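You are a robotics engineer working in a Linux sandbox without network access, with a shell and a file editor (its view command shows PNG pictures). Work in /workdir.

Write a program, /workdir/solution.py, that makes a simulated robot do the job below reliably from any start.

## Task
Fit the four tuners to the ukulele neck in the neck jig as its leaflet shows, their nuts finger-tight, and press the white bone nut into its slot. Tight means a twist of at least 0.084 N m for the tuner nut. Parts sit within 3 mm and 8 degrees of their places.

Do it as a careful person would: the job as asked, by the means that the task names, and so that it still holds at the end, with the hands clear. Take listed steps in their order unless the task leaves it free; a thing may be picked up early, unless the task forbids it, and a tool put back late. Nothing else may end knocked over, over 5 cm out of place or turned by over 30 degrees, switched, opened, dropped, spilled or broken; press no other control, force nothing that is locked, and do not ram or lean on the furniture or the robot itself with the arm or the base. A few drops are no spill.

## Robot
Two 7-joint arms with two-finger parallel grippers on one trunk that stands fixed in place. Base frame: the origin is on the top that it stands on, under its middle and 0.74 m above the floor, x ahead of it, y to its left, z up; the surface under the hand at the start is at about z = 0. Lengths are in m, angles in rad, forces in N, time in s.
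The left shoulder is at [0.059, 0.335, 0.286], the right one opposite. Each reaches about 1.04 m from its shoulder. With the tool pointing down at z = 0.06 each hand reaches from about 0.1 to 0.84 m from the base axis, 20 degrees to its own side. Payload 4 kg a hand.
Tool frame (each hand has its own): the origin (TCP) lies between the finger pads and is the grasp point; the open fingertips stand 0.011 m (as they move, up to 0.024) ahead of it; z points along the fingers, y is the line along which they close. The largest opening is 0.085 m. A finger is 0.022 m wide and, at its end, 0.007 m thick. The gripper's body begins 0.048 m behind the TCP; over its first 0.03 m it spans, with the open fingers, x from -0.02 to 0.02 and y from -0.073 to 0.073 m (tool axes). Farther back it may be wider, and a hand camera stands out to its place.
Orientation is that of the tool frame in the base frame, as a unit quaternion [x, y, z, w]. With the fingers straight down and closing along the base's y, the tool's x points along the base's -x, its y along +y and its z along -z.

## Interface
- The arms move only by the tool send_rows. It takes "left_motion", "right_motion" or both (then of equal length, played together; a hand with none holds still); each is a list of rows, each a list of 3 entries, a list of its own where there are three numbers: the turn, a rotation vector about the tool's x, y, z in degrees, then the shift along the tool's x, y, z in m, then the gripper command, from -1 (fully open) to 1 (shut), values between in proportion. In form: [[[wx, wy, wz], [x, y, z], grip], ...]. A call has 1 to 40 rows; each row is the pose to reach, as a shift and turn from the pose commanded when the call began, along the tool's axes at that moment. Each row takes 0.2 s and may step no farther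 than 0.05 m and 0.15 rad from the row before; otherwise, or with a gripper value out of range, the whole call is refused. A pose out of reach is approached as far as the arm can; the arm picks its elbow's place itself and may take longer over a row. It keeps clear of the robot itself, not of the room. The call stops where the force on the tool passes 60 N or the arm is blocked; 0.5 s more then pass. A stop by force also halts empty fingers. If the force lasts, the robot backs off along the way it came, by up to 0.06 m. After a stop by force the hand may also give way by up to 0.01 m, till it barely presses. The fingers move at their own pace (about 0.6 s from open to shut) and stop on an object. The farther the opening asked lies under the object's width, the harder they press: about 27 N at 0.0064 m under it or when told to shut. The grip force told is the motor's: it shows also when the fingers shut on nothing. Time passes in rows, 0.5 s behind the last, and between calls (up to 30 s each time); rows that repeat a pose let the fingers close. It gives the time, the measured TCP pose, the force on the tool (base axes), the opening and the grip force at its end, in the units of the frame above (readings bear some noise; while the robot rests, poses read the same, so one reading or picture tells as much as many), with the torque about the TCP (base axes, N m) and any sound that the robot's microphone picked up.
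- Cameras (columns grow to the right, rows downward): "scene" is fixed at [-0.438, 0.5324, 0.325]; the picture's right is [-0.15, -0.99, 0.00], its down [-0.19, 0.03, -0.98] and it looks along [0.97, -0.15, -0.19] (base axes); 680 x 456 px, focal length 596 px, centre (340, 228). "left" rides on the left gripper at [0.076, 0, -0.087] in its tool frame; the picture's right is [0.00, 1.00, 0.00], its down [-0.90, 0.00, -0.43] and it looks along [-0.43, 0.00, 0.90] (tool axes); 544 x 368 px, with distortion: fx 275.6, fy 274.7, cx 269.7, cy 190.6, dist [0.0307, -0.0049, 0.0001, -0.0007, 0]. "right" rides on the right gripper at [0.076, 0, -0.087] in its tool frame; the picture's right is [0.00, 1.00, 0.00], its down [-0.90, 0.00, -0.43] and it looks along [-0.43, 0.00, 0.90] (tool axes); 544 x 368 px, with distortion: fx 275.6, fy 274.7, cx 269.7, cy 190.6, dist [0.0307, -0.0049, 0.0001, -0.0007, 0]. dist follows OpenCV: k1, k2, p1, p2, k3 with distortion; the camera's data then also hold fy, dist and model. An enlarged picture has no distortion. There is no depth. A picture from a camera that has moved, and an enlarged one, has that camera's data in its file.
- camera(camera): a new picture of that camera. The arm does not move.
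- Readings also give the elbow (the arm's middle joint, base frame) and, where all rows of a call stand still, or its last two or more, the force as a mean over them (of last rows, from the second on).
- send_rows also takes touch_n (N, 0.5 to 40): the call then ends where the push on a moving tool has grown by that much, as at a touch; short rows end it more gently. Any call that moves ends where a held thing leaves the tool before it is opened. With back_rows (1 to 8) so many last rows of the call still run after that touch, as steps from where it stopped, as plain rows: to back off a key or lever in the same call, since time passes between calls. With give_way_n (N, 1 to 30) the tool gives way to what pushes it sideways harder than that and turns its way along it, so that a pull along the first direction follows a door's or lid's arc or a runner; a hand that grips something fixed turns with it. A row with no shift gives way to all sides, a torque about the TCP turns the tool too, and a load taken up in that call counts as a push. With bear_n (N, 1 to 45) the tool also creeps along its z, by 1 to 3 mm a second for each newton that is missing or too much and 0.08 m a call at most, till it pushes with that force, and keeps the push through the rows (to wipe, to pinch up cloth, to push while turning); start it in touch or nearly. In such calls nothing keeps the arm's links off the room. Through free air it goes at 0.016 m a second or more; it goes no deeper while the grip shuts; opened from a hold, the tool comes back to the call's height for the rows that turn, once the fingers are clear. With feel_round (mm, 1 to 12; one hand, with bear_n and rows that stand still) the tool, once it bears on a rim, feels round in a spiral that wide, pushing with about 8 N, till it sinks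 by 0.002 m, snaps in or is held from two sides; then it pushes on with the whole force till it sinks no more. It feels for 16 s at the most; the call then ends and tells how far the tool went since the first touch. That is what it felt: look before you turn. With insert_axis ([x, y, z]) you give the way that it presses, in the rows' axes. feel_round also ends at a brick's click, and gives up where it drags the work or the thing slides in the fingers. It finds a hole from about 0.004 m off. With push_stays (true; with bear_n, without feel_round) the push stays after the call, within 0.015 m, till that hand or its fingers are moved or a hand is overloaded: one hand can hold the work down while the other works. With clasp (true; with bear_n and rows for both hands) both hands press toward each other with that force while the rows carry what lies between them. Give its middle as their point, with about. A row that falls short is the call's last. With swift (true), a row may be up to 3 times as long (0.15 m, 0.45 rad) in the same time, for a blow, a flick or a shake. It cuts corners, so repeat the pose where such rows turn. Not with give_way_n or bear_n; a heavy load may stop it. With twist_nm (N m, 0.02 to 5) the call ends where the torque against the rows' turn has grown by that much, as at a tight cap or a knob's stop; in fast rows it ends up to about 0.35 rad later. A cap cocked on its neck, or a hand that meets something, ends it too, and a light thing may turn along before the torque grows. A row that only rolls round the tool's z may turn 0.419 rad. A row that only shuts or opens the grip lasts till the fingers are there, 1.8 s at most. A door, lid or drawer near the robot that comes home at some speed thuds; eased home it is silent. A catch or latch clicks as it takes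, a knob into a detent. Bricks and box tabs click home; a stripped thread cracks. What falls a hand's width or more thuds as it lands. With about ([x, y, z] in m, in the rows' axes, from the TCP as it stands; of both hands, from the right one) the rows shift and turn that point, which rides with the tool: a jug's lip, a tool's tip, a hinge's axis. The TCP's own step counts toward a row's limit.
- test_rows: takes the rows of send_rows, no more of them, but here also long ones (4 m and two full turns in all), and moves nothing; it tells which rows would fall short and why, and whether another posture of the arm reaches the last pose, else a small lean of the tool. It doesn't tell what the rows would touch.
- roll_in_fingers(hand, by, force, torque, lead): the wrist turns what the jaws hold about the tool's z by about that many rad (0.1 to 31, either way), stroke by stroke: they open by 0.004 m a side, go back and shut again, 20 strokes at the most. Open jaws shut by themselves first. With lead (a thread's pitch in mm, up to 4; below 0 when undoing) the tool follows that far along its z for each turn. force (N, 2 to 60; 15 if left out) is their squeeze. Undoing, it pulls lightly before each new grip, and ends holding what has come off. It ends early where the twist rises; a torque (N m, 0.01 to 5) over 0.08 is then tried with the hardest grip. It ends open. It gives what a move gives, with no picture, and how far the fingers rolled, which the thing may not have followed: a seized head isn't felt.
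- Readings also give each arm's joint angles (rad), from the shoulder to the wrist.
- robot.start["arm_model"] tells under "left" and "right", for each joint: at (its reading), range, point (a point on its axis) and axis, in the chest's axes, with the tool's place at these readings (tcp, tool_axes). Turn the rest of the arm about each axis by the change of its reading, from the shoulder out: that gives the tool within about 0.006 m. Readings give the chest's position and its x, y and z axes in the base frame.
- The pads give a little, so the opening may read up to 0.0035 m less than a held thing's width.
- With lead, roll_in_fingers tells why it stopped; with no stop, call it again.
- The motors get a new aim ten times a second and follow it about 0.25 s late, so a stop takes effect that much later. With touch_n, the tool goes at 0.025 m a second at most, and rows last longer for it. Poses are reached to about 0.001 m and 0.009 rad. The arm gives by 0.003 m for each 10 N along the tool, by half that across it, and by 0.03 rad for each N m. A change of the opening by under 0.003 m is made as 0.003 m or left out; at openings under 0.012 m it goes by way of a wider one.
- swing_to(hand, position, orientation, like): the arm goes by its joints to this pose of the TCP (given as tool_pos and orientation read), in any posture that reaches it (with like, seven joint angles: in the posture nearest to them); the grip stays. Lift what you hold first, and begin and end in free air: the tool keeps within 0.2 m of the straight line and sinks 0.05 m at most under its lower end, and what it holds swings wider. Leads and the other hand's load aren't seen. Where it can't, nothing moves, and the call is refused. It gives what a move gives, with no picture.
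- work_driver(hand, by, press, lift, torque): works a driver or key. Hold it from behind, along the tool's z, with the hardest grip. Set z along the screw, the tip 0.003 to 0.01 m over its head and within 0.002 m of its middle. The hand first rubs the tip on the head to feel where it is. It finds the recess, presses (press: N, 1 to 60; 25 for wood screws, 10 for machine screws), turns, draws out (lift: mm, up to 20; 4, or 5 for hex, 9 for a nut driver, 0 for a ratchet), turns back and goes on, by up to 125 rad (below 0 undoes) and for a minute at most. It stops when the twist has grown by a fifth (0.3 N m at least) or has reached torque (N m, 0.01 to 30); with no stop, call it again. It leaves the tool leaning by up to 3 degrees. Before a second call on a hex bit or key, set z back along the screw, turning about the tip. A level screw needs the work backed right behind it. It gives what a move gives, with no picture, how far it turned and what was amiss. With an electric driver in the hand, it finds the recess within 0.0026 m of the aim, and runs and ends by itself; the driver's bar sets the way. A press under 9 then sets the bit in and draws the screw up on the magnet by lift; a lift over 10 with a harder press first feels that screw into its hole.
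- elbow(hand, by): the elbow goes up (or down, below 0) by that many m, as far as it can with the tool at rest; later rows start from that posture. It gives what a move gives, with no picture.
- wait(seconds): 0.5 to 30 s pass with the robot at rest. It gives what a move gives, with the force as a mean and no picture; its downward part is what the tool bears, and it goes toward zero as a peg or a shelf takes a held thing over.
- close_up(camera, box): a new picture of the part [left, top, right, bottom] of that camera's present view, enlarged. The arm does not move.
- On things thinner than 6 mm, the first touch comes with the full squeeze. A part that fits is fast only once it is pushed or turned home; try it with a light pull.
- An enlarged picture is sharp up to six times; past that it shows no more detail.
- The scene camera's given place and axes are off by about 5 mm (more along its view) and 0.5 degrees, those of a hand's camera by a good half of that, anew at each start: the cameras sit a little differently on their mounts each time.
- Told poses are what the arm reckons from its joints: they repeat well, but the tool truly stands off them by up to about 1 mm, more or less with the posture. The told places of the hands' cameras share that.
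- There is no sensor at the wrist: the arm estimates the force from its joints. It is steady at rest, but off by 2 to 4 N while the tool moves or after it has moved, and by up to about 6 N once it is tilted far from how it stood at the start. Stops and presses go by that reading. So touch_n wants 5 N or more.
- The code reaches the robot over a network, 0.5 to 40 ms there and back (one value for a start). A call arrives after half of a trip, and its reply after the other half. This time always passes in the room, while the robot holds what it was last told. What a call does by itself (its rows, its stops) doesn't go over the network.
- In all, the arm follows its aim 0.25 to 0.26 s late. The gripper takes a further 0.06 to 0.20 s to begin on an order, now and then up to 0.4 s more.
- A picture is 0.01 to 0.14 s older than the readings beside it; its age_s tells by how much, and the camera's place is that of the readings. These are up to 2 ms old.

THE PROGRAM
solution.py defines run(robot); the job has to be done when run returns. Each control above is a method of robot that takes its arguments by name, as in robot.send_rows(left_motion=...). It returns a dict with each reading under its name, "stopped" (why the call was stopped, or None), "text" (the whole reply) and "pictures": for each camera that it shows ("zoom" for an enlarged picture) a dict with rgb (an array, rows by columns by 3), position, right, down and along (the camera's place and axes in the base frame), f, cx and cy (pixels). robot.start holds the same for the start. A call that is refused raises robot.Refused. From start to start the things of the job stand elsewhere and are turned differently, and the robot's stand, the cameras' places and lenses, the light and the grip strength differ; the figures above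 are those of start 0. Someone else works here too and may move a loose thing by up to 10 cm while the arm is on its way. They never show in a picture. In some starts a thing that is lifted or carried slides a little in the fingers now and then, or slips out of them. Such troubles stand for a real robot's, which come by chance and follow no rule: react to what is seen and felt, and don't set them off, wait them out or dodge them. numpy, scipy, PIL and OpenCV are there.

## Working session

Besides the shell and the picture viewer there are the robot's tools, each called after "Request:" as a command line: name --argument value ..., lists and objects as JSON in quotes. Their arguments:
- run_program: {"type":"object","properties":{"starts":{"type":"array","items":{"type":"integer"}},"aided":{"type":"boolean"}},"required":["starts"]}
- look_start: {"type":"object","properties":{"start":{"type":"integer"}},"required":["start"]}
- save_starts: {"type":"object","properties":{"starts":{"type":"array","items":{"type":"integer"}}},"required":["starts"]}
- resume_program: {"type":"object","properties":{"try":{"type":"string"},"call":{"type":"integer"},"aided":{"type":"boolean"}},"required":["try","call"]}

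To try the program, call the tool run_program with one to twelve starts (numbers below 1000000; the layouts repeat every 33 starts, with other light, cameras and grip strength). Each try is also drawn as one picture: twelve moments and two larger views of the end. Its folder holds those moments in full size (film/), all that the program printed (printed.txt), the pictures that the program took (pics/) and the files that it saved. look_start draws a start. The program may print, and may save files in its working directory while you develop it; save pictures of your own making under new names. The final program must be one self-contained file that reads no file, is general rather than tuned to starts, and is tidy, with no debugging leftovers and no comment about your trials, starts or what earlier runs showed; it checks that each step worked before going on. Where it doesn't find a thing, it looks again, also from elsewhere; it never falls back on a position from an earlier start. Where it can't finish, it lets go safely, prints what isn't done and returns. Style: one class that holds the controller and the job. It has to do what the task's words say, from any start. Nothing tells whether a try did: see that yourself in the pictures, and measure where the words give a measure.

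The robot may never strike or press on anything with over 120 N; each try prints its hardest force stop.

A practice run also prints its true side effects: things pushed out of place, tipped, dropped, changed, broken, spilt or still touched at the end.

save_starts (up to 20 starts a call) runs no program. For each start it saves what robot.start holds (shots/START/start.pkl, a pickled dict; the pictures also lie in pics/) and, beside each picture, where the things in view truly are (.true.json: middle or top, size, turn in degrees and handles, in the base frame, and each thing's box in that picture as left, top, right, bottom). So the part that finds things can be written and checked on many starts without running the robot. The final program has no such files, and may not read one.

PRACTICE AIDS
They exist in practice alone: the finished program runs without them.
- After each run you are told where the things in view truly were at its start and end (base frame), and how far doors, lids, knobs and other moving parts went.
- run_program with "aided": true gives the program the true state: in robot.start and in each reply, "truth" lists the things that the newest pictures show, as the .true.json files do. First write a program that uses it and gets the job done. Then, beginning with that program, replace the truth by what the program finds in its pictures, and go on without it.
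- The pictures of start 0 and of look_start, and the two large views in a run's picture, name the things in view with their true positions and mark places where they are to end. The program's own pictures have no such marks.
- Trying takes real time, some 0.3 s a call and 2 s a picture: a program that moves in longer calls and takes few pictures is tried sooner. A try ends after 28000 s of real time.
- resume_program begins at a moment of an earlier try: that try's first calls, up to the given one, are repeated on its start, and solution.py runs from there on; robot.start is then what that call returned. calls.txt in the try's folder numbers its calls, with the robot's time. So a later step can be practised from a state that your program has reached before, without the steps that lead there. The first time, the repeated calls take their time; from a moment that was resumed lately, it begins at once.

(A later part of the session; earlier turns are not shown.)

View /workdir/dev/sheet0.png

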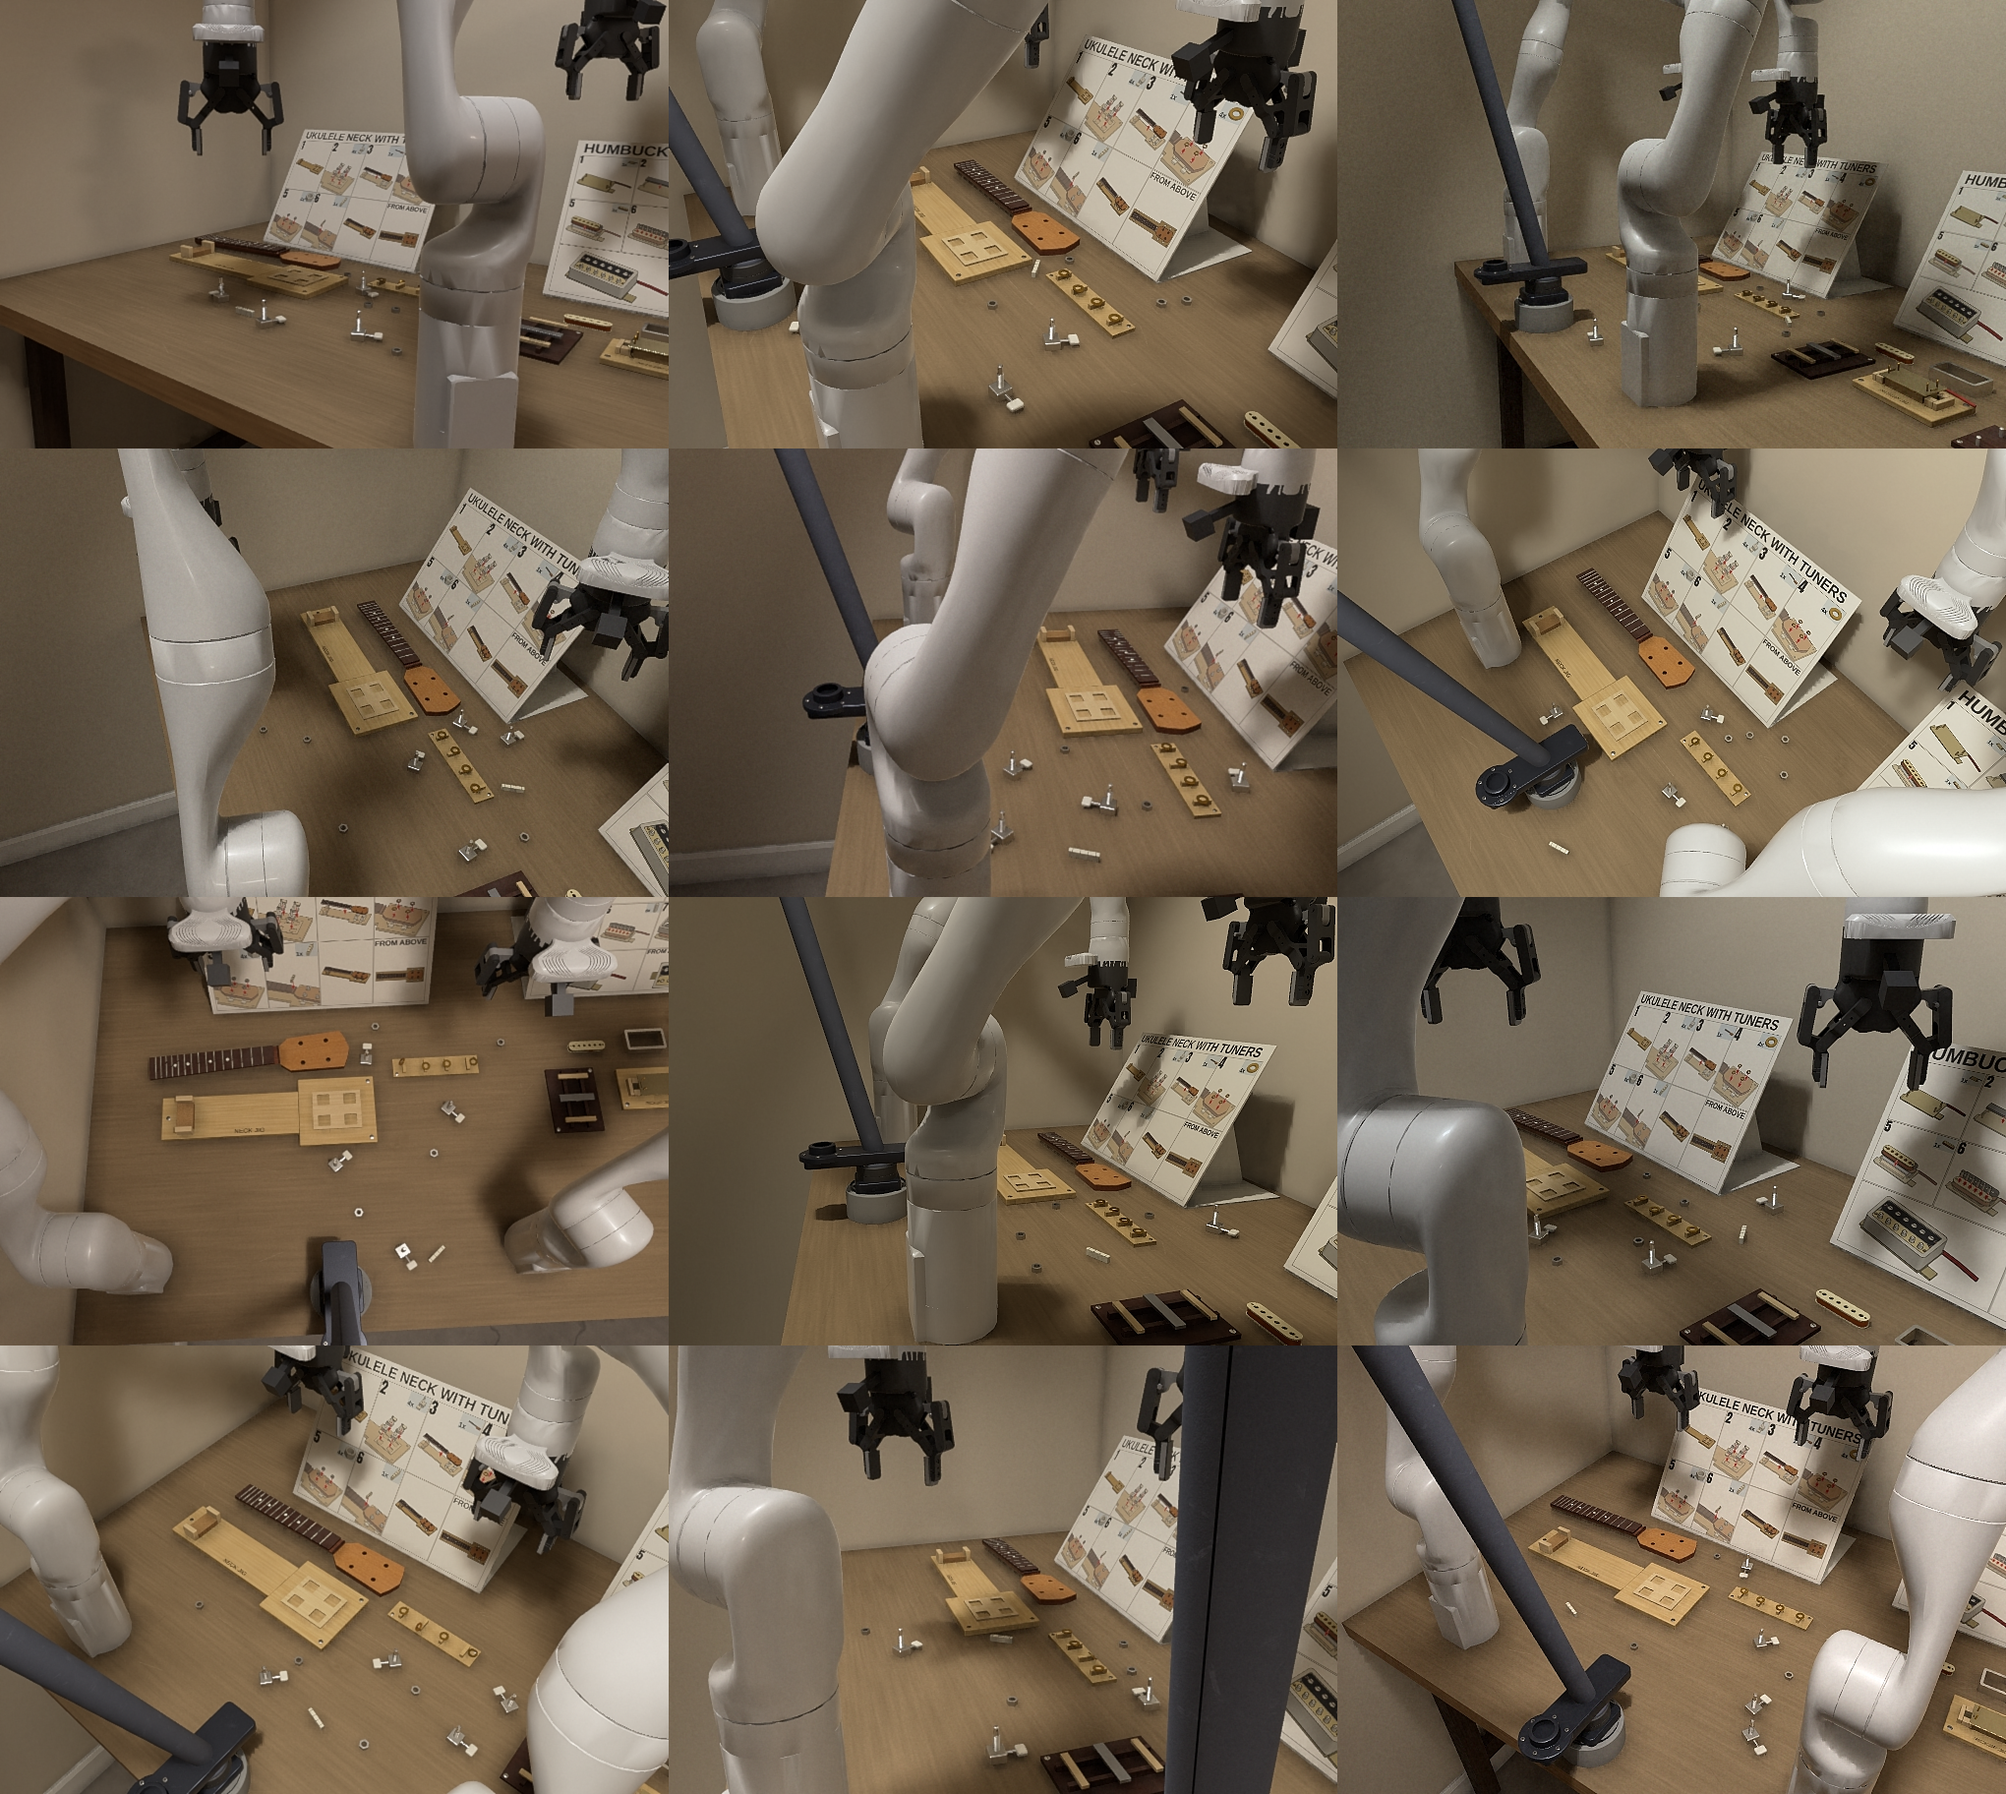

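```bash
cd /workdir; python3 -c "
import json;d=json.load(open('shots/0/pics/000_scene.true.json'));print({k:(v if k!='things' else '...') for k,v in d.items()})"; cat > dev/truth.py <<'E'
import json,pickle
def truth(s):
    T={}
    for c in ['scene','left','right']:
        d=json.load(open(f'/workdir/shots/{s}/pics/000_{c}.true.json'))
        for t in d['things']:
            T[(t['name'],tuple(t['centre']))]=t
    return list(T.values())
E
python3 - <<'E'
import sys; sys.path.insert(0,'/workdir/dev')
from truth import truth
import numpy as np
for s in range(33):
    T=truth(s)
    g=lambda n:[t for t in T if t['name']==n]
    nk=g('ukulele neck'); lf=g('tuner leaflet'); w=g('brass tuner washer')
    print(s,'neck',[(t['centre'][:2],t['yaw']) for t in nk],'leaf',[(t['centre'][:2],t['yaw']) for t in lf],'w',np.round(np.mean([t['centre'][:2] for t in w],0),3) if w else None,len(w),'odd',[(t['centre'][2],t['tilt']) for t in w if t['centre'][2]!=0.015], 'n',len(g('ukulele tuner')),len(g('tuner nut')),len(g('white bone nut')), 'tilt',[(t['name'],t['tilt'],t['size']) for t in T if t['tilt'] and 'washer' not in t['name']])
import matplotlib
E
```

```text
{'time_s': 0.0, 'things': '...'}
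0 neck [([0.828, 0.492], -130.0)] leaf [] w [0.534 0.245] 4 odd [(0.013, 54)] n 4 4 1 tilt []
1 neck [([0.445, 0.112], -90.0)] leaf [([0.609, 0.0], -90.0)] w [ 0.399 -0.2  ] 4 odd [] n 3 4 1 tilt []
2 neck [([0.454, 0.264], -87.0)] leaf [([0.624, 0.089], -90.0)] w [ 0.398 -0.1  ] 4 odd [] n 4 3 1 tilt []
3 neck [([0.734, 0.398], -134.0)] leaf [] w [0.495 0.214] 4 odd [] n 4 4 1 tilt []
4 neck [([0.438, 0.196], -88.0)] leaf [([0.629, 0.11], -90.0)] w [ 0.401 -0.099] 4 odd [] n 4 3 1 tilt []
5 neck [([0.316, 0.214], -89.0)] leaf [([0.479, 0.06], -90.0)] w [ 0.251 -0.15 ] 4 odd [] n 3 4 1 tilt []
6 neck [([0.43, 0.148], -86.0)] leaf [([0.629, 0.01], -90.0)] w [ 0.403 -0.202] 4 odd [(0.013, 56), (0.007, 0)] n 4 4 1 tilt []
7 neck [([0.421, 0.172], -91.0)] leaf [([0.581, 0.083], -91.0)] w [ 0.352 -0.149] 4 odd [] n 1 4 1 tilt []
8 neck [([0.828, 0.493], -128.0)] leaf [] w [0.531 0.248] 4 odd [] n 4 4 1 tilt []
9 neck [([0.439, 0.188], -89.0)] leaf [([0.607, 0.097], -88.0)] w [ 0.399 -0.102] 4 odd [(0.013, 54), (0.007, 0)] n 4 4 1 tilt []
10 neck [([0.833, 0.487], -132.0)] leaf [] w [0.534 0.245] 4 odd [(0.012, 44)] n 4 4 1 tilt []
11 neck [([0.453, 0.292], -88.0)] leaf [([0.618, 0.052], -92.0)] w [ 0.401 -0.1  ] 4 odd [] n 4 4 1 tilt []
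12 neck [([0.395, 0.2], -80.0)] leaf [([0.579, 0.06], -90.0)] w [ 0.353 -0.153] 4 odd [(0.007, 0)] n 1 4 1 tilt []
13 neck [([0.737, 0.394], -136.0)] leaf [] w [0.496 0.211] 4 odd [] n 4 4 1 tilt []
14 neck [([0.356, 0.265], -86.0)] leaf [([0.529, 0.11], -90.0)] w [ 0.303 -0.1  ] 4 odd [(0.012, 49)] n 4 3 1 tilt []
15 neck [([0.466, 0.239], -90.0)] leaf [([0.622, 0.131], -91.0)] w [ 0.402 -0.102] 4 odd [(0.011, 36)] n 4 4 1 tilt []
16 neck [([0.461, 0.124], -93.0)] leaf [([0.623, 0.061], -90.0)] w [ 0.4   -0.202] 4 odd [(0.011, 32)] n 4 3 1 tilt []
17 neck [([0.44, 0.198], -87.0)] leaf [([0.629, 0.11], -90.0)] w [ 0.404 -0.1  ] 4 odd [] n 3 4 1 tilt []
18 neck [([0.435, 0.196], -89.0)] leaf [([0.609, 0.192], -88.0)] w [ 0.398 -0.1  ] 4 odd [] n 3 4 1 tilt []
19 neck [([0.413, 0.244], -90.0)] leaf [([0.571, 0.032], -89.0)] w [ 0.353 -0.151] 4 odd [(0.012, 45)] n 4 3 1 tilt []
20 neck [([0.774, 0.43], -135.0)] leaf [] w [0.527 0.246] 4 odd [(0.007, 0)] n 4 4 1 tilt []
21 neck [([0.441, 0.122], -89.0)] leaf [] w [ 0.397 -0.197] 4 odd [(0.007, 0)] n 4 4 1 tilt []
22 neck [([0.461, 0.309], -92.0)] leaf [([0.631, 0.234], -90.0)] w [ 0.402 -0.003] 4 odd [(0.007, 0)] n 4 3 1 tilt []
23 neck [([0.431, 0.314], -87.0)] leaf [([0.622, 0.063], -91.0)] w [ 0.396 -0.097] 4 odd [(0.012, 54), (0.011, 32), (0.007, 0), (0.007, 0)] n 4 3 1 tilt []
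24 neck [([0.468, 0.328], -93.0)] leaf [([0.629, 0.21], -90.0)] w [ 0.399 -0.001] 4 odd [] n 4 4 1 tilt []
25 neck [([0.383, 0.196], -88.0)] leaf [([0.564, 0.023], -92.0)] w [ 0.354 -0.151] 4 odd [(0.012, 47)] n 4 4 1 tilt []
26 neck [([0.444, 0.179], -86.0)] leaf [([0.622, 0.015], -88.0)] w [ 0.401 -0.2  ] 4 odd [] n 4 4 1 tilt []
27 neck [([0.45, 0.197], -90.0)] leaf [([0.615, 0.128], -86.0)] w [ 0.4   -0.102] 4 odd [(0.012, 47), (0.011, 34)] n 4 4 1 tilt []
28 neck [([0.436, 0.234], -88.0)] leaf [([0.609, 0.095], -86.0)] w [ 0.402 -0.1  ] 4 odd [(0.013, 51)] n 4 4 1 tilt []
29 neck [([0.396, 0.196], -85.0)] leaf [([0.579, 0.051], -90.0)] w [ 0.346 -0.152] 4 odd [(0.013, 54), (0.011, 33)] n 4 4 1 tilt []
30 neck [([0.44, 0.295], -89.0)] leaf [([0.615, 0.103], -90.0)] w [ 0.399 -0.103] 4 odd [(0.007, 0)] n 4 4 1 tilt []
31 neck [([0.4, 0.241], -89.0)] leaf [([0.561, 0.048], -90.0)] w [ 0.35  -0.149] 4 odd [] n 2 3 1 tilt []
32 neck [([0.449, 0.168], -89.0)] leaf [([0.629, -0.064], -89.0)] w [ 0.396 -0.2  ] 4 odd [(0.013, 54), (0.013, 49)] n 4 4 1 tilt []Traceback (most recent call last):
  File "<stdin>", line 9, in <module>
ModuleNotFoundError: No module named 'matplotlib'
```

```bash
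cd /workdir; cat > dev/base.py <<'E'
import numpy as np, cv2, pickle
from scipy.spatial.transform import Rotation as Rot
DOWN=np.diag([-1.,1.,-1.])
def rz(a): return Rot.from_rotvec([0,0,a]).as_matrix()
def ry(a): return Rot.from_rotvec([0,a,0]).as_matrix()
def rx(a): return Rot.from_rotvec([a,0,0]).as_matrix()
CAM=np.array([0.076,0,-0.087]); CAX=np.array([-0.4314,0,0.9022])
class B:
    def __init__(s,robot):
        s.r=robot; s.last=robot.start; s.grip={'left':-1,'right':-1}; s.n=0; s.log={}
    def pose(s,h):
        return np.array(s.last[h+'_tool_pos']),Rot.from_quat(s.last[h+'_orientation']).as_matrix()
    def go(s,h,p,R,grip=None,step=0.04,rstep=0.14,hold=0,**kw):
        if grip is not None: s.grip[h]=grip
        for k in range(5):
            p0,R0=s.pose(h)
            d=R0.T@(np.array(p)-p0); w=Rot.from_matrix(R0.T@R).as_rotvec()
            n=int(max(1,np.ceil(np.linalg.norm(d)/step),np.ceil(np.linalg.norm(w)/rstep)))
            rows=[[list(np.degrees(w*i/n)),list(d*i/n),s.grip[h]] for i in range(1,min(n,40-hold)+1)]
            rows+=[rows[-1]]*hold
            s.last=s.r.send_rows(**{h+'_motion':rows},**kw)
            if n<=40-hold or s.last['stopped']: break
        p1,R1=s.pose(h)
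        print('go',h,np.round(p,4),'err',np.round((p1-p)*1000,1),np.round(np.degrees(Rot.from_matrix(R.T@R1).as_rotvec()),2),s.last['stopped'],'F',s.last[h+'_contact_force'],'w',s.last[h+'_width'],'t',s.last['time'],list(s.last.get('pictures',{})))
        return s.last
    def aim(s,h,target,dist,yaw,pitch=0.):
        R=rz(yaw)@ry(-pitch)@DOWN
        c=np.array(target)-R@CAX*dist
        return s.go(h,c-R@CAM,R)
    def save(s,name,pic):
        cv2.imwrite(name+'.png',pic['rgb'][:,:,::-1]); pickle.dump(pic,open(name+'.pkl','wb'))
    def shot(s,h,name):
        o=s.r.camera(camera=h); pic=o['pictures'][h]; s.save(name,pic); return pic
    def zoom(s,h,name,z,u=272,v=184):
        W,H=(680,456) if h=='scene' else (544,368)
        o=s.r.close_up(camera=h,box=[int(u-W/2/z),int(v-H/2/z),int(u+W/2/z),int(v+H/2/z)]); pic=o['pictures']['zoom']; s.save(name,pic)
        print(name,{k:(v if k!='rgb' else v.shape) for k,v in pic.items()})
        return pic
E
cat > dev/e1.py <<'E'
def run(robot):
    b=B(robot)
    h='left'
    print(b.go(h,[0.35,0.13,0.33],DOWN)['text'])
    b.aim(h,[0.62,0.01,0.14],0.42,0,np.radians(35))
    b.shot(h,'leaf')
    for i,(u,v) in enumerate([(205,150),(340,150),(205,230),(340,230)]):
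        b.zoom(h,'leaf%d'%i,3.5,u,v)
    b.aim(h,[0.33,0.0,0.01],0.28,0,np.radians(-20))
    b.shot(h,'jig'); b.zoom(h,'jigz',2.5)
    b.aim(h,[0.33,0.25,0.01],0.25,0,0)
    b.shot(h,'heel'); b.zoom(h,'heelz',2.5)
    b.aim(h,[0.43,0.04,0.01],0.25,0,np.radians(-10))
    b.shot(h,'neck'); b.zoom(h,'neckz',2.5)
    b.go(h,[0.35,0.3,0.3],DOWN)
    h='right'
    b.aim(h,[0.40,-0.2,0.01],0.22,0,0)
    b.shot(h,'rack'); b.zoom(h,'rack1',4,272-50); b.zoom(h,'rack2',4,272+50)
    b.aim(h,[0.306,-0.223,0.02],0.22,0,np.radians(10))
    b.shot(h,'tuner'); b.zoom(h,'tunerz',5)
    b.aim(h,[0.231,-0.18,0.0],0.22,0,0)
    b.zoom(h,'nutz',6)
E
cat dev/base.py dev/e1.py > solution.py
```

```text
(no output)
```

Request:
run_program --starts '[6]' --aided true

```text
start 6: the program ran to its end; ended at 15 s after 26 calls; force stops 0; side effects: none; picture: runs/004_start6/film.png
truly, at the start (base frame, m): ukulele neck middle [0.43, 0.148, 0.011], turned -86.0 degrees; ukulele tuner middle [0.052, -0.115, 0.021], turned 119.0 degrees; brass tuner washer middle [0.409, -0.137, 0.013], turned -76.0 degrees; ukulele tuner middle [0.431, -0.072, 0.021], turned -98.0 degrees; brass tuner washer middle [0.397, -0.181, 0.015], turned -86.0 degrees; ukulele tuner middle [0.225, -0.011, 0.021], turned -142.0 degrees; brass tuner washer middle [0.4, -0.22, 0.015], turned -90.0 degrees; ukulele tuner middle [0.306, -0.223, 0.021], turned 134.0 degrees; brass tuner washer middle [0.405, -0.272, 0.007], turned -94.0 degrees; tuner nut middle [0.231, -0.18, 0.003], turned 28.0 degrees; tuner nut middle [0.488, -0.093, 0.003], turned -125.0 degrees; tuner nut middle [0.442, -0.329, 0.003], turned 154.0 degrees; tuner nut middle [0.132, -0.038, 0.003], turned 57.0 degrees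; white bone nut middle [0.054, -0.166, 0.005], turned 41.0 degrees; tuner leaflet middle [0.629, 0.01, 0.133], turned -90.0 degrees; maple spacer middle [0.362, -0.45, 0.016], turned -90.0 degrees
truly, at the end (base frame, m): ukulele neck middle [0.43, 0.148, 0.011], turned -86.0 degrees; ukulele tuner middle [0.052, -0.115, 0.021], turned 119.0 degrees; brass tuner washer middle [0.409, -0.137, 0.013], turned -76.0 degrees; ukulele tuner middle [0.431, -0.072, 0.021], turned -98.0 degrees; brass tuner washer middle [0.397, -0.181, 0.015], turned -86.0 degrees; ukulele tuner middle [0.225, -0.011, 0.021], turned -142.0 degrees; brass tuner washer middle [0.4, -0.22, 0.015], turned -90.0 degrees; ukulele tuner middle [0.306, -0.223, 0.021], turned 134.0 degrees; brass tuner washer middle [0.405, -0.272, 0.007], turned -94.0 degrees; tuner nut middle [0.231, -0.18, 0.003], turned 28.0 degrees; tuner nut middle [0.488, -0.093, 0.003], turned -125.0 degrees; tuner nut middle [0.442, -0.329, 0.003], turned 154.0 degrees; tuner nut middle [0.132, -0.038, 0.003], turned 57.0 degrees; white bone nut middle [0.054, -0.166, 0.005], turned 41.0 degrees; maple spacer middle [0.278, -0.45, 0.016], turned -90.0 degrees; bar magnet middle [0.32, -0.45, 0.016], turned -90.0 degrees
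   , -0.0035]), 'down': array([ 0.9952, -0.0038,  0.098 ]), 'along': array([ 0.0979, -0.0039, -0.9952]), 'f': 693.9, 'cx': 267.3, 'cy': 203.3, 'age_s': 0.123, 'rgb': (371, 544, 3)}
go left [0.2982 0.25   0.1486] err [-0.8 -0.2  0. ] [ 0.11 -0.23  0.  ] None F [-0.7, -1.0, -0.4] w 0.0852 t 6.6 []
heelz {'position': array([0.2218, 0.2498, 0.2343]), 'right': array([ 2.0e-04,  1.0e+00, -2.3e-03]), 'down': array([9.011e-01, 8.000e-04, 4.336e-01]), 'along': array([ 0.4336, -0.0021, -0.9011]), 'f': 693.9, 'cx': 267.3, 'cy': 203.3, 'age_s': 0.101, 'rgb': (371, 544, 3)}
go left [0.4227 0.04   0.152 ] err [ 1.3  0.7 -1.5] [-0.55  0.33 -0.28] None F [0.3, 0.8, 0.1] w 0.0852 t 8.7 []
neckz {'position': array([0.3654, 0.0393, 0.2485]), 'right': array([-0.0036,  1.    ,  0.0094]), 'down': array([9.651e-01, 9.000e-04, 2.619e-01]), 'along': array([ 0.2619,  0.01  , -0.9651]), 'f': 693.9, 'cx': 267.3, 'cy': 203.3, 'age_s': 0.116, 'rgb': (371, 544, 3)}
go left [0.35 0.3  0.3 ] err [-0.8  0.7 -1.2] [ 0.34 -0.23  0.  ] None F [-0.7, -2.0, -0.9] w 0.0852 t 10.8 []
go right [ 0.3811 -0.2     0.1215] err [-0.1  0.1 -0.4] [0.11 0.11 0.11] None F [0.7, 0.7, -0.7] w 0.0852 t 12.7 []
rack1 {'position': array([ 0.3054, -0.1998,  0.2078]), 'right': array([ 0.001 ,  1.    , -0.0017]), 'down': array([ 9.032e-01, -2.000e-04,  4.291e-01]), 'along': array([ 0.4291, -0.0019, -0.9032]), 'f': 1108.2, 'cx': 462.4, 'cy': 212.1, 'age_s': 0.099, 'rgb': (371, 544, 3)}
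rack2 {'position': array([ 0.3054, -0.1998,  0.2078]), 'right': array([ 0.001 ,  1.    , -0.0015]), 'down': array([ 9.031e-01, -2.000e-04,  4.294e-01]), 'along': array([ 0.4294, -0.0018, -0.9031]), 'f': 1106.9, 'cx': 62.9, 'cy': 212.1, 'age_s': 0.095, 'rgb': (371, 544, 3)}
go right [ 0.268  -0.223   0.1265] err [13.7  2.3 -0. ] [ 0.11  0.94 -0.01] None F [0.1, 0.7, -1.0] w 0.0852 t 13.9 []
tunerz {'position': array([ 0.1932, -0.2205,  0.2001]), 'right': array([-6.0e-04,  1.0e+00, -2.7e-03]), 'down': array([0.8237, 0.0021, 0.5671]), 'along': array([ 0.5671, -0.0019, -0.8237]), 'f': 1377.0, 'cx': 262.9, 'cy': 221.0, 'age_s': 0.11, 'rgb': (371, 544, 3)}
go right [ 0.2121 -0.18    0.1115] err [-0.7 -0.5  0.3] [ 0.   -0.11 -0.11] None F [0.7, -0.4, 0.2] w 0.0852 t 15.1 []
nutz {'position': array([ 0.1357, -0.1807,  0.198 ]), 'right': array([-0.0032,  1.    , -0.0013]), 'down': array([0.9021, 0.0035, 0.4315]), 'along': array([ 4.315e-01,  2.000e-04, -9.021e-01]), 'f': 1649.4, 'cx': 261.1, 'cy': 228.1, 'age_s': 0.116, 'rgb': (371, 544, 3)}
```

```bash
cd /workdir; ls runs/004_start6 runs/004_start6/pics; cat runs/004_start6/printed.txt | head -40; cat runs/004_start6/calls.txt | head -30; cat > dev/mont.py <<'E'
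import sys,cv2,numpy as np
def mont(out,files,cols=2,scale=1.0):
    ims=[cv2.imread(f) for f in files]
    ims=[cv2.resize(i,None,fx=scale,fy=scale,interpolation=cv2.INTER_CUBIC if scale>1 else cv2.INTER_AREA) for i in ims]
    h=max(i.shape[0] for i in ims); w=max(i.shape[1] for i in ims)
    rows=(len(ims)+cols-1)//cols
    W=np.zeros((rows*h,cols*w,3),np.uint8)
    for k,i in enumerate(ims):
        cv2.putText(i,files[k].split('/')[-1][:-4],(3,14),0,0.45,(0,255,255),1)
        W[k//cols*h:k//cols*h+i.shape[0],k%cols*w:k%cols*w+i.shape[1]]=i
    cv2.imwrite(out,W)
if __name__=='__main__':
    mont('/workdir/dev/m.png',sys.argv[3:],int(sys.argv[1]),float(sys.argv[2]))
E
cd runs/004_start6; python3 ../../dev/mont.py 2 1.4 leaf0.png leaf1.png leaf2.png leaf3.png
```

```text
runs/004_start6:
calls.txt
film
film.png
heel.pkl
heel.png
heelz.pkl
heelz.png
jig.pkl
jig.png
jigz.pkl
jigz.png
leaf.pkl
leaf.png
leaf0.pkl
leaf0.png
leaf1.pkl
leaf1.png
leaf2.pkl
leaf2.png
leaf3.pkl
leaf3.png
neck.pkl
neck.png
neckz.pkl
neckz.png
nutz.pkl
nutz.png
pics
printed.txt
rack.pkl
rack.png
rack1.pkl
rack1.png
rack2.pkl
rack2.png
solution.py
tuner.pkl
tuner.png
tunerz.pkl
tunerz.png

runs/004_start6/pics:
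000_left.json
000_left.png
000_right.json
000_right.png
000_scene.json
000_scene.png
003_left.json
003_left.png
004_zoom.json
004_zoom.png
005_zoom.json
005_zoom.png
006_zoom.json
006_zoom.png
007_zoom.json
007_zoom.png
009_left.json
009_left.png
010_zoom.json
010_zoom.png
013_left.json
013_left.png
014_zoom.json
014_zoom.png
016_left.json
016_left.png
017_zoom.json
017_zoom.png
021_right.json
021_right.png
022_zoom.json
022_zoom.png
023_zoom.json
023_zoom.png
025_right.json
025_right.png
026_zoom.json
026_zoom.png
028_zoom.json
028_zoom.png
go left [0.35 0.13 0.33] err [-1.1  0.3 -0.6] [ 0.23 -0.34 -0.11] None F [0.7, -0.5, 0.3] w 0.0852 t 1.1 []
time: 1.1
left_tool_pos: [0.3489, 0.1303, 0.3294]
left_orientation: [-0.001, 1.0, -0.002, 0.003]
left_contact_force: [0.7, -0.5, 0.3]
left_wrist_torque: [0.06, 0.36, -0.08]
left_width: 0.0852
left_finger_force: 0.1
left_joint angles: [0.023, 0.143, -0.668, 1.665, 0.093, 1.356, 2.435]
left_elbow: [0.1159, 0.3358, 0.703]
right_tool_pos: [0.3751, -0.2665, 0.3213]
right_orientation: [0.002, 1.0, 0.0, 0.0]
right_contact_force: [0.1, 0.0, 0.0]
right_wrist_torque: [-0.01, 0.02, 0.01]
right_width: 0.0852
right_finger_force: 0.1
right_joint angles: [2.11, -0.567, 1.299, 1.801, 0.545, 1.518, 2.248]
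right_elbow: [0.1821, -0.514, 0.6441]
left joints allow a turn about the tool's z of: [0.698, -5.585]
chest position: [0.0001, 0.0, 0.2859]
chest axes: [[1.0, 0.0, 0.0], [0.0, 1.0, 0.0], [0.0, 0.0, 1.0]]
go left [0.3664 0.01   0.3188] err [ 0.5 -1.2 -0.6] [-0.11  0.45  0.03] None F [-0.8, 0.1, 0.6] w 0.0852 t 2.7 []
leaf0 {'position': array([0.2564, 0.0088, 0.3458]), 'right': array([-8.0e-04,  1.0e+00,  1.7e-03]), 'down': array([ 0.4996, -0.0012,  0.8662]), 'along': array([ 0.8662,  0.0016, -0.4996]), 'f': 973.9, 'cx': 500.2, 'cy': 330.6, 'age_s': 0.121, 'rgb': (371, 544, 3)}
leaf1 {'position': array([0.2564, 0.0088, 0.3458]), 'right': array([-7.0e-04,  1.0e+00,  1.8e-03]), 'down': array([ 0.4996, -0.0013,  0.8662]), 'along': array([ 0.8662,  0.0015, -0.4996]), 'f': 973.9, 'cx': 27.1, 'cy': 330.6, 'age_s': 0.097, 'rgb': (371, 544, 3)}
leaf2 {'position': array([0.2564, 0.0089, 0.3457]), 'right': array([-5.0e-04,  1.0e+00,  1.9e-03]), 'down': array([ 0.4996, -0.0015,  0.8662]), 'along': array([ 0.8662,  0.0014, -0.4996]), 'f': 973.9, 'cx': 500.2, 'cy': 48.1, 'age_s': 0.117, 'rgb': (371, 544, 3)}
leaf3 {'position': array([0.2563, 0.009 , 0.3456]), 'right': array([-3.e-04,  1.e+00,  2.e-03]), 'down': array([ 0.4996, -0.0016,  0.8662]), 'along': array([ 0.8662,  0.0013, -0.4996]), 'f': 973.9, 'cx': 27.1, 'cy': 48.1, 'age_s': 0.114, 'rgb': (371, 544, 3)}
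go left [0.3446 0.     0.1809] err [0.1 1.3 0.8] [-0.04 -0.08  0.23] None F [0.7, 2.2, 0.4] w 0.0852 t 4.7 []
jigz {'position': array([0.3037, 0.0015, 0.2883]), 'right': array([ 0.0041,  1.    , -0.0035]), 'down': array([ 0.9952, -0.0038,  0.098 ]), 'along': array([ 0.0979, -0.0039, -0.9952]), 'f': 693.9, 'cx': 267.3, 'cy': 203.3, 'age_s': 0.123, 'rgb': (371, 544, 3)}
go left [0.2982 0.25   0.1486] err [-0.8 -0.2  0. ] [ 0.11 -0.23  0.  ] None F [-0.7, -1.0, -0.4] w 0.0852 t 6.6 []
heelz {'position': array([0.2218, 0.2498, 0.2343]), 'right': array([ 2.0e-04,  1.0e+00, -2.3e-03]), 'down': array([9.011e-01, 8.000e-04, 4.336e-01]), 'along': array([ 0.4336, -0.0021, -0.9011]), 'f': 693.9, 'cx': 267.3, 'cy': 203.3, 'age_s': 0.101, 'rgb': (371, 544, 3)}
go left [0.4227 0.04   0.152 ] err [ 1.3  0.7 -1.5] [-0.55  0.33 -0.28] None F [0.3, 0.8, 0.1] w 0.0852 t 8.7 []
neckz {'position': array([0.3654, 0.0393, 0.2485]), 'right': array([-0.0036,  1.    ,  0.0094]), 'down': array([9.651e-01, 9.000e-04, 2.619e-01]), 'along': array([ 0.2619,  0.01  , -0.9651]), 'f': 693.9, 'cx': 267.3, 'cy': 203.3, 'age_s': 0.116, 'rgb': (371, 544, 3)}
go left [0.35 0.3  0.3 ] err [-0.8  0.7 -1.2] [ 0.34 -0.23  0.  ] None F [-0.7, -2.0, -0.9] w 0.0852 t 10.8 []
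go right [ 0.3811 -0.2     0.1215] err [-0.1  0.1 -0.4] [0.11 0.11 0.11] None F [0.7, 0.7, -0.7] w 0.0852 t 12.7 []
rack1 {'position': array([ 0.3054, -0.1998,  0.2078]), 'right': array([ 0.001 ,  1.    , -0.0017]), 'down': array([ 9.032e-01, -2.000e-04,  4.291e-01]), 'along': array([ 0.4291, -0.0019, -0.9032]), 'f': 1108.2, 'cx': 462.4, 'cy': 212.1, 'age_s': 0.099, 'rgb': (371, 544, 3)}
rack2 {'position': array([ 0.3054, -0.1998,  0.2078]), 'right': array([ 0.001 ,  1.    , -0.0015]), 'down': array([ 9.031e-01, -2.000e-04,  4.294e-01]), 'along': array([ 0.4294, -0.0018, -0.9031]), 'f': 1106.9, 'cx': 62.9, 'cy': 212.1, 'age_s': 0.095, 'rgb': (371, 544, 3)}
go right [ 0.268  -0.223   0.1265] err [13.7  2.3 -0. ] [ 0.11  0.94 -0.01] None F [0.1, 0.7, -1.0] w 0.0852 t 13.9 []
tunerz {'position': array([ 0.1932, -0.2205,  0.2001]), 'right': array([-6.0e-04,  1.0e+00, -2.7e-03]), 'down': array([0.8237, 0.0021, 0.5671]), 'along': array([ 0.5671, -0.0019, -0.8237]), 'f': 1377.0, 'cx': 262.9, 'cy': 221.0, 'age_s': 0.11, 'rgb': (371, 544, 3)}
go right [ 0.2121 -0.18    0.1115] err [-0.7 -0.5  0.3] [ 0.   -0.11 -0.11] None F [0.7, -0.4, 0.2] w 0.0852 t 15.1 []
nutz {'position': array([ 0.1357, -0.1807,  0.198 ]), 'right': array([-0.0032,  1.    , -0.0013]), 'down': array([0.9021, 0.0035, 0.4315]), 'along': array([ 4.315e-01,  2.000e-04, -9.021e-01]), 'f': 1649.4, 'cx': 261.1, 'cy': 228.1, 'age_s': 0.116, 'rgb': (371, 544, 3)}
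1 1.1 s send_rows
2 2.7 s send_rows
3 2.7 s camera
4 2.7 s close_up
5 2.7 s close_up
6 2.7 s close_up
7 2.8 s close_up
8 4.7 s send_rows
9 4.7 s camera
10 4.7 s close_up
11 6.6 s send_rows
12 6.6 s camera
13 6.6 s close_up
14 8.7 s send_rows
15 8.7 s camera
16 8.7 s close_up
17 10.8 s send_rows
18 12.7 s send_rows
19 12.7 s camera
20 12.7 s close_up
21 12.8 s close_up
22 13.9 s send_rows
23 13.9 s camera
24 14.0 s close_up
25 15.1 s send_rows
26 15.1 s close_up
```

View /workdir/dev/m.png

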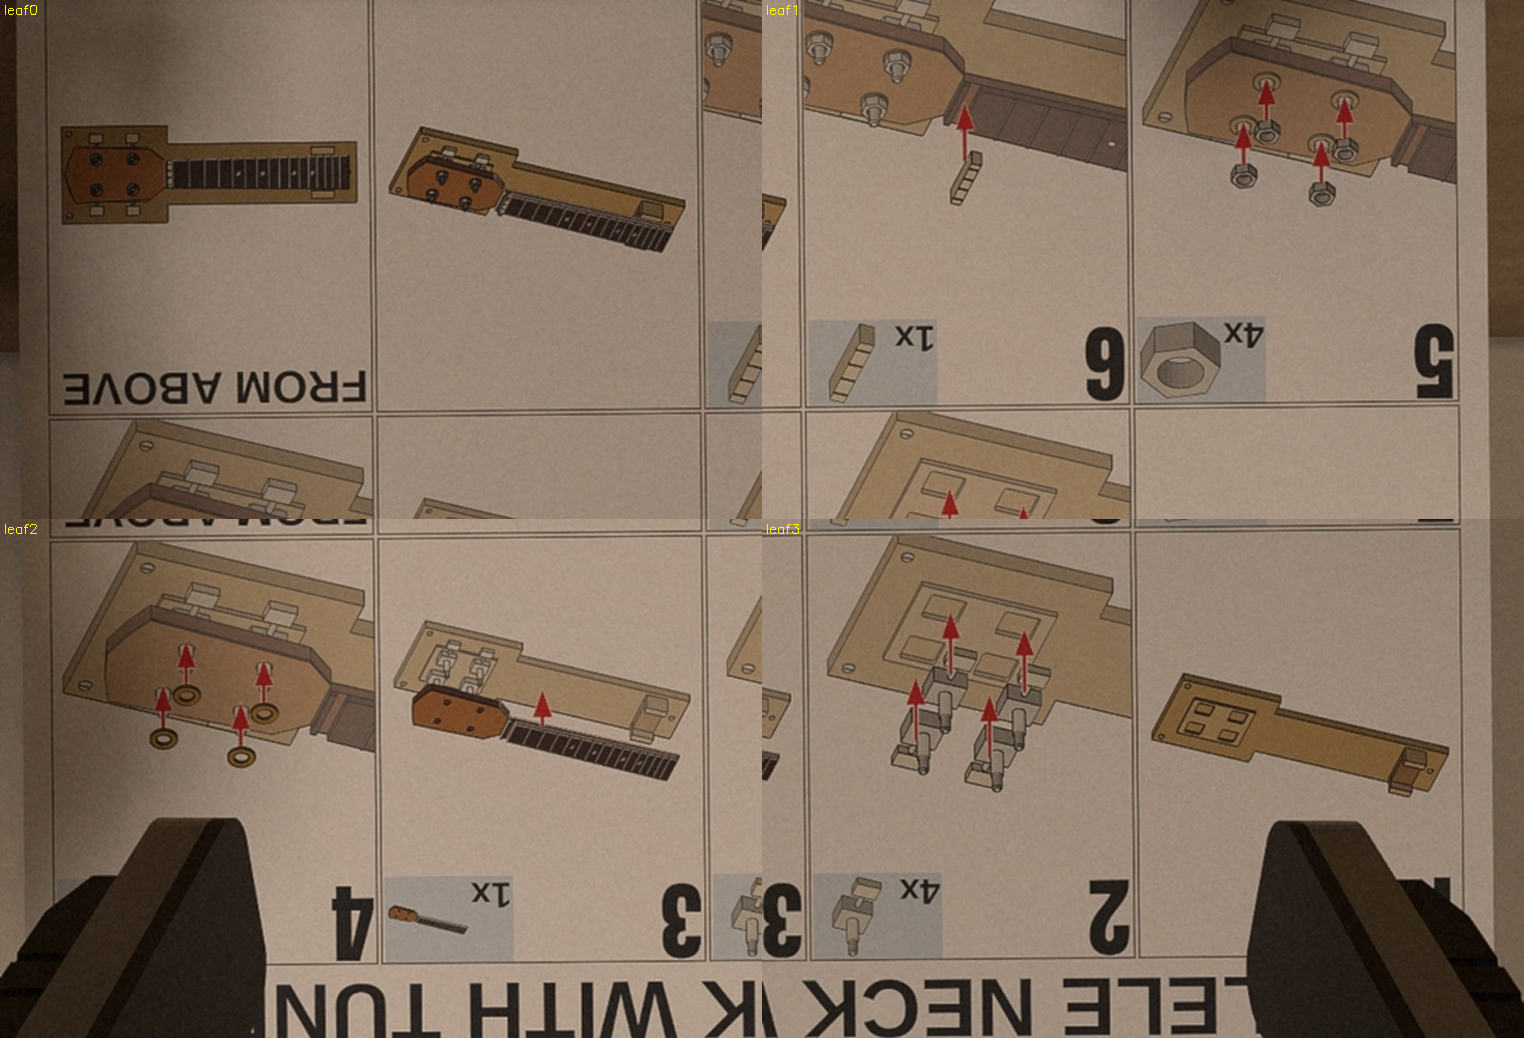

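```bash
cd /workdir/runs/004_start6; python3 ../../dev/mont.py 3 1.2 jigz.png heelz.png neckz.png rack1.png rack2.png tunerz.png nutz.png rack.png jig.png
```

```text
(no output)
```

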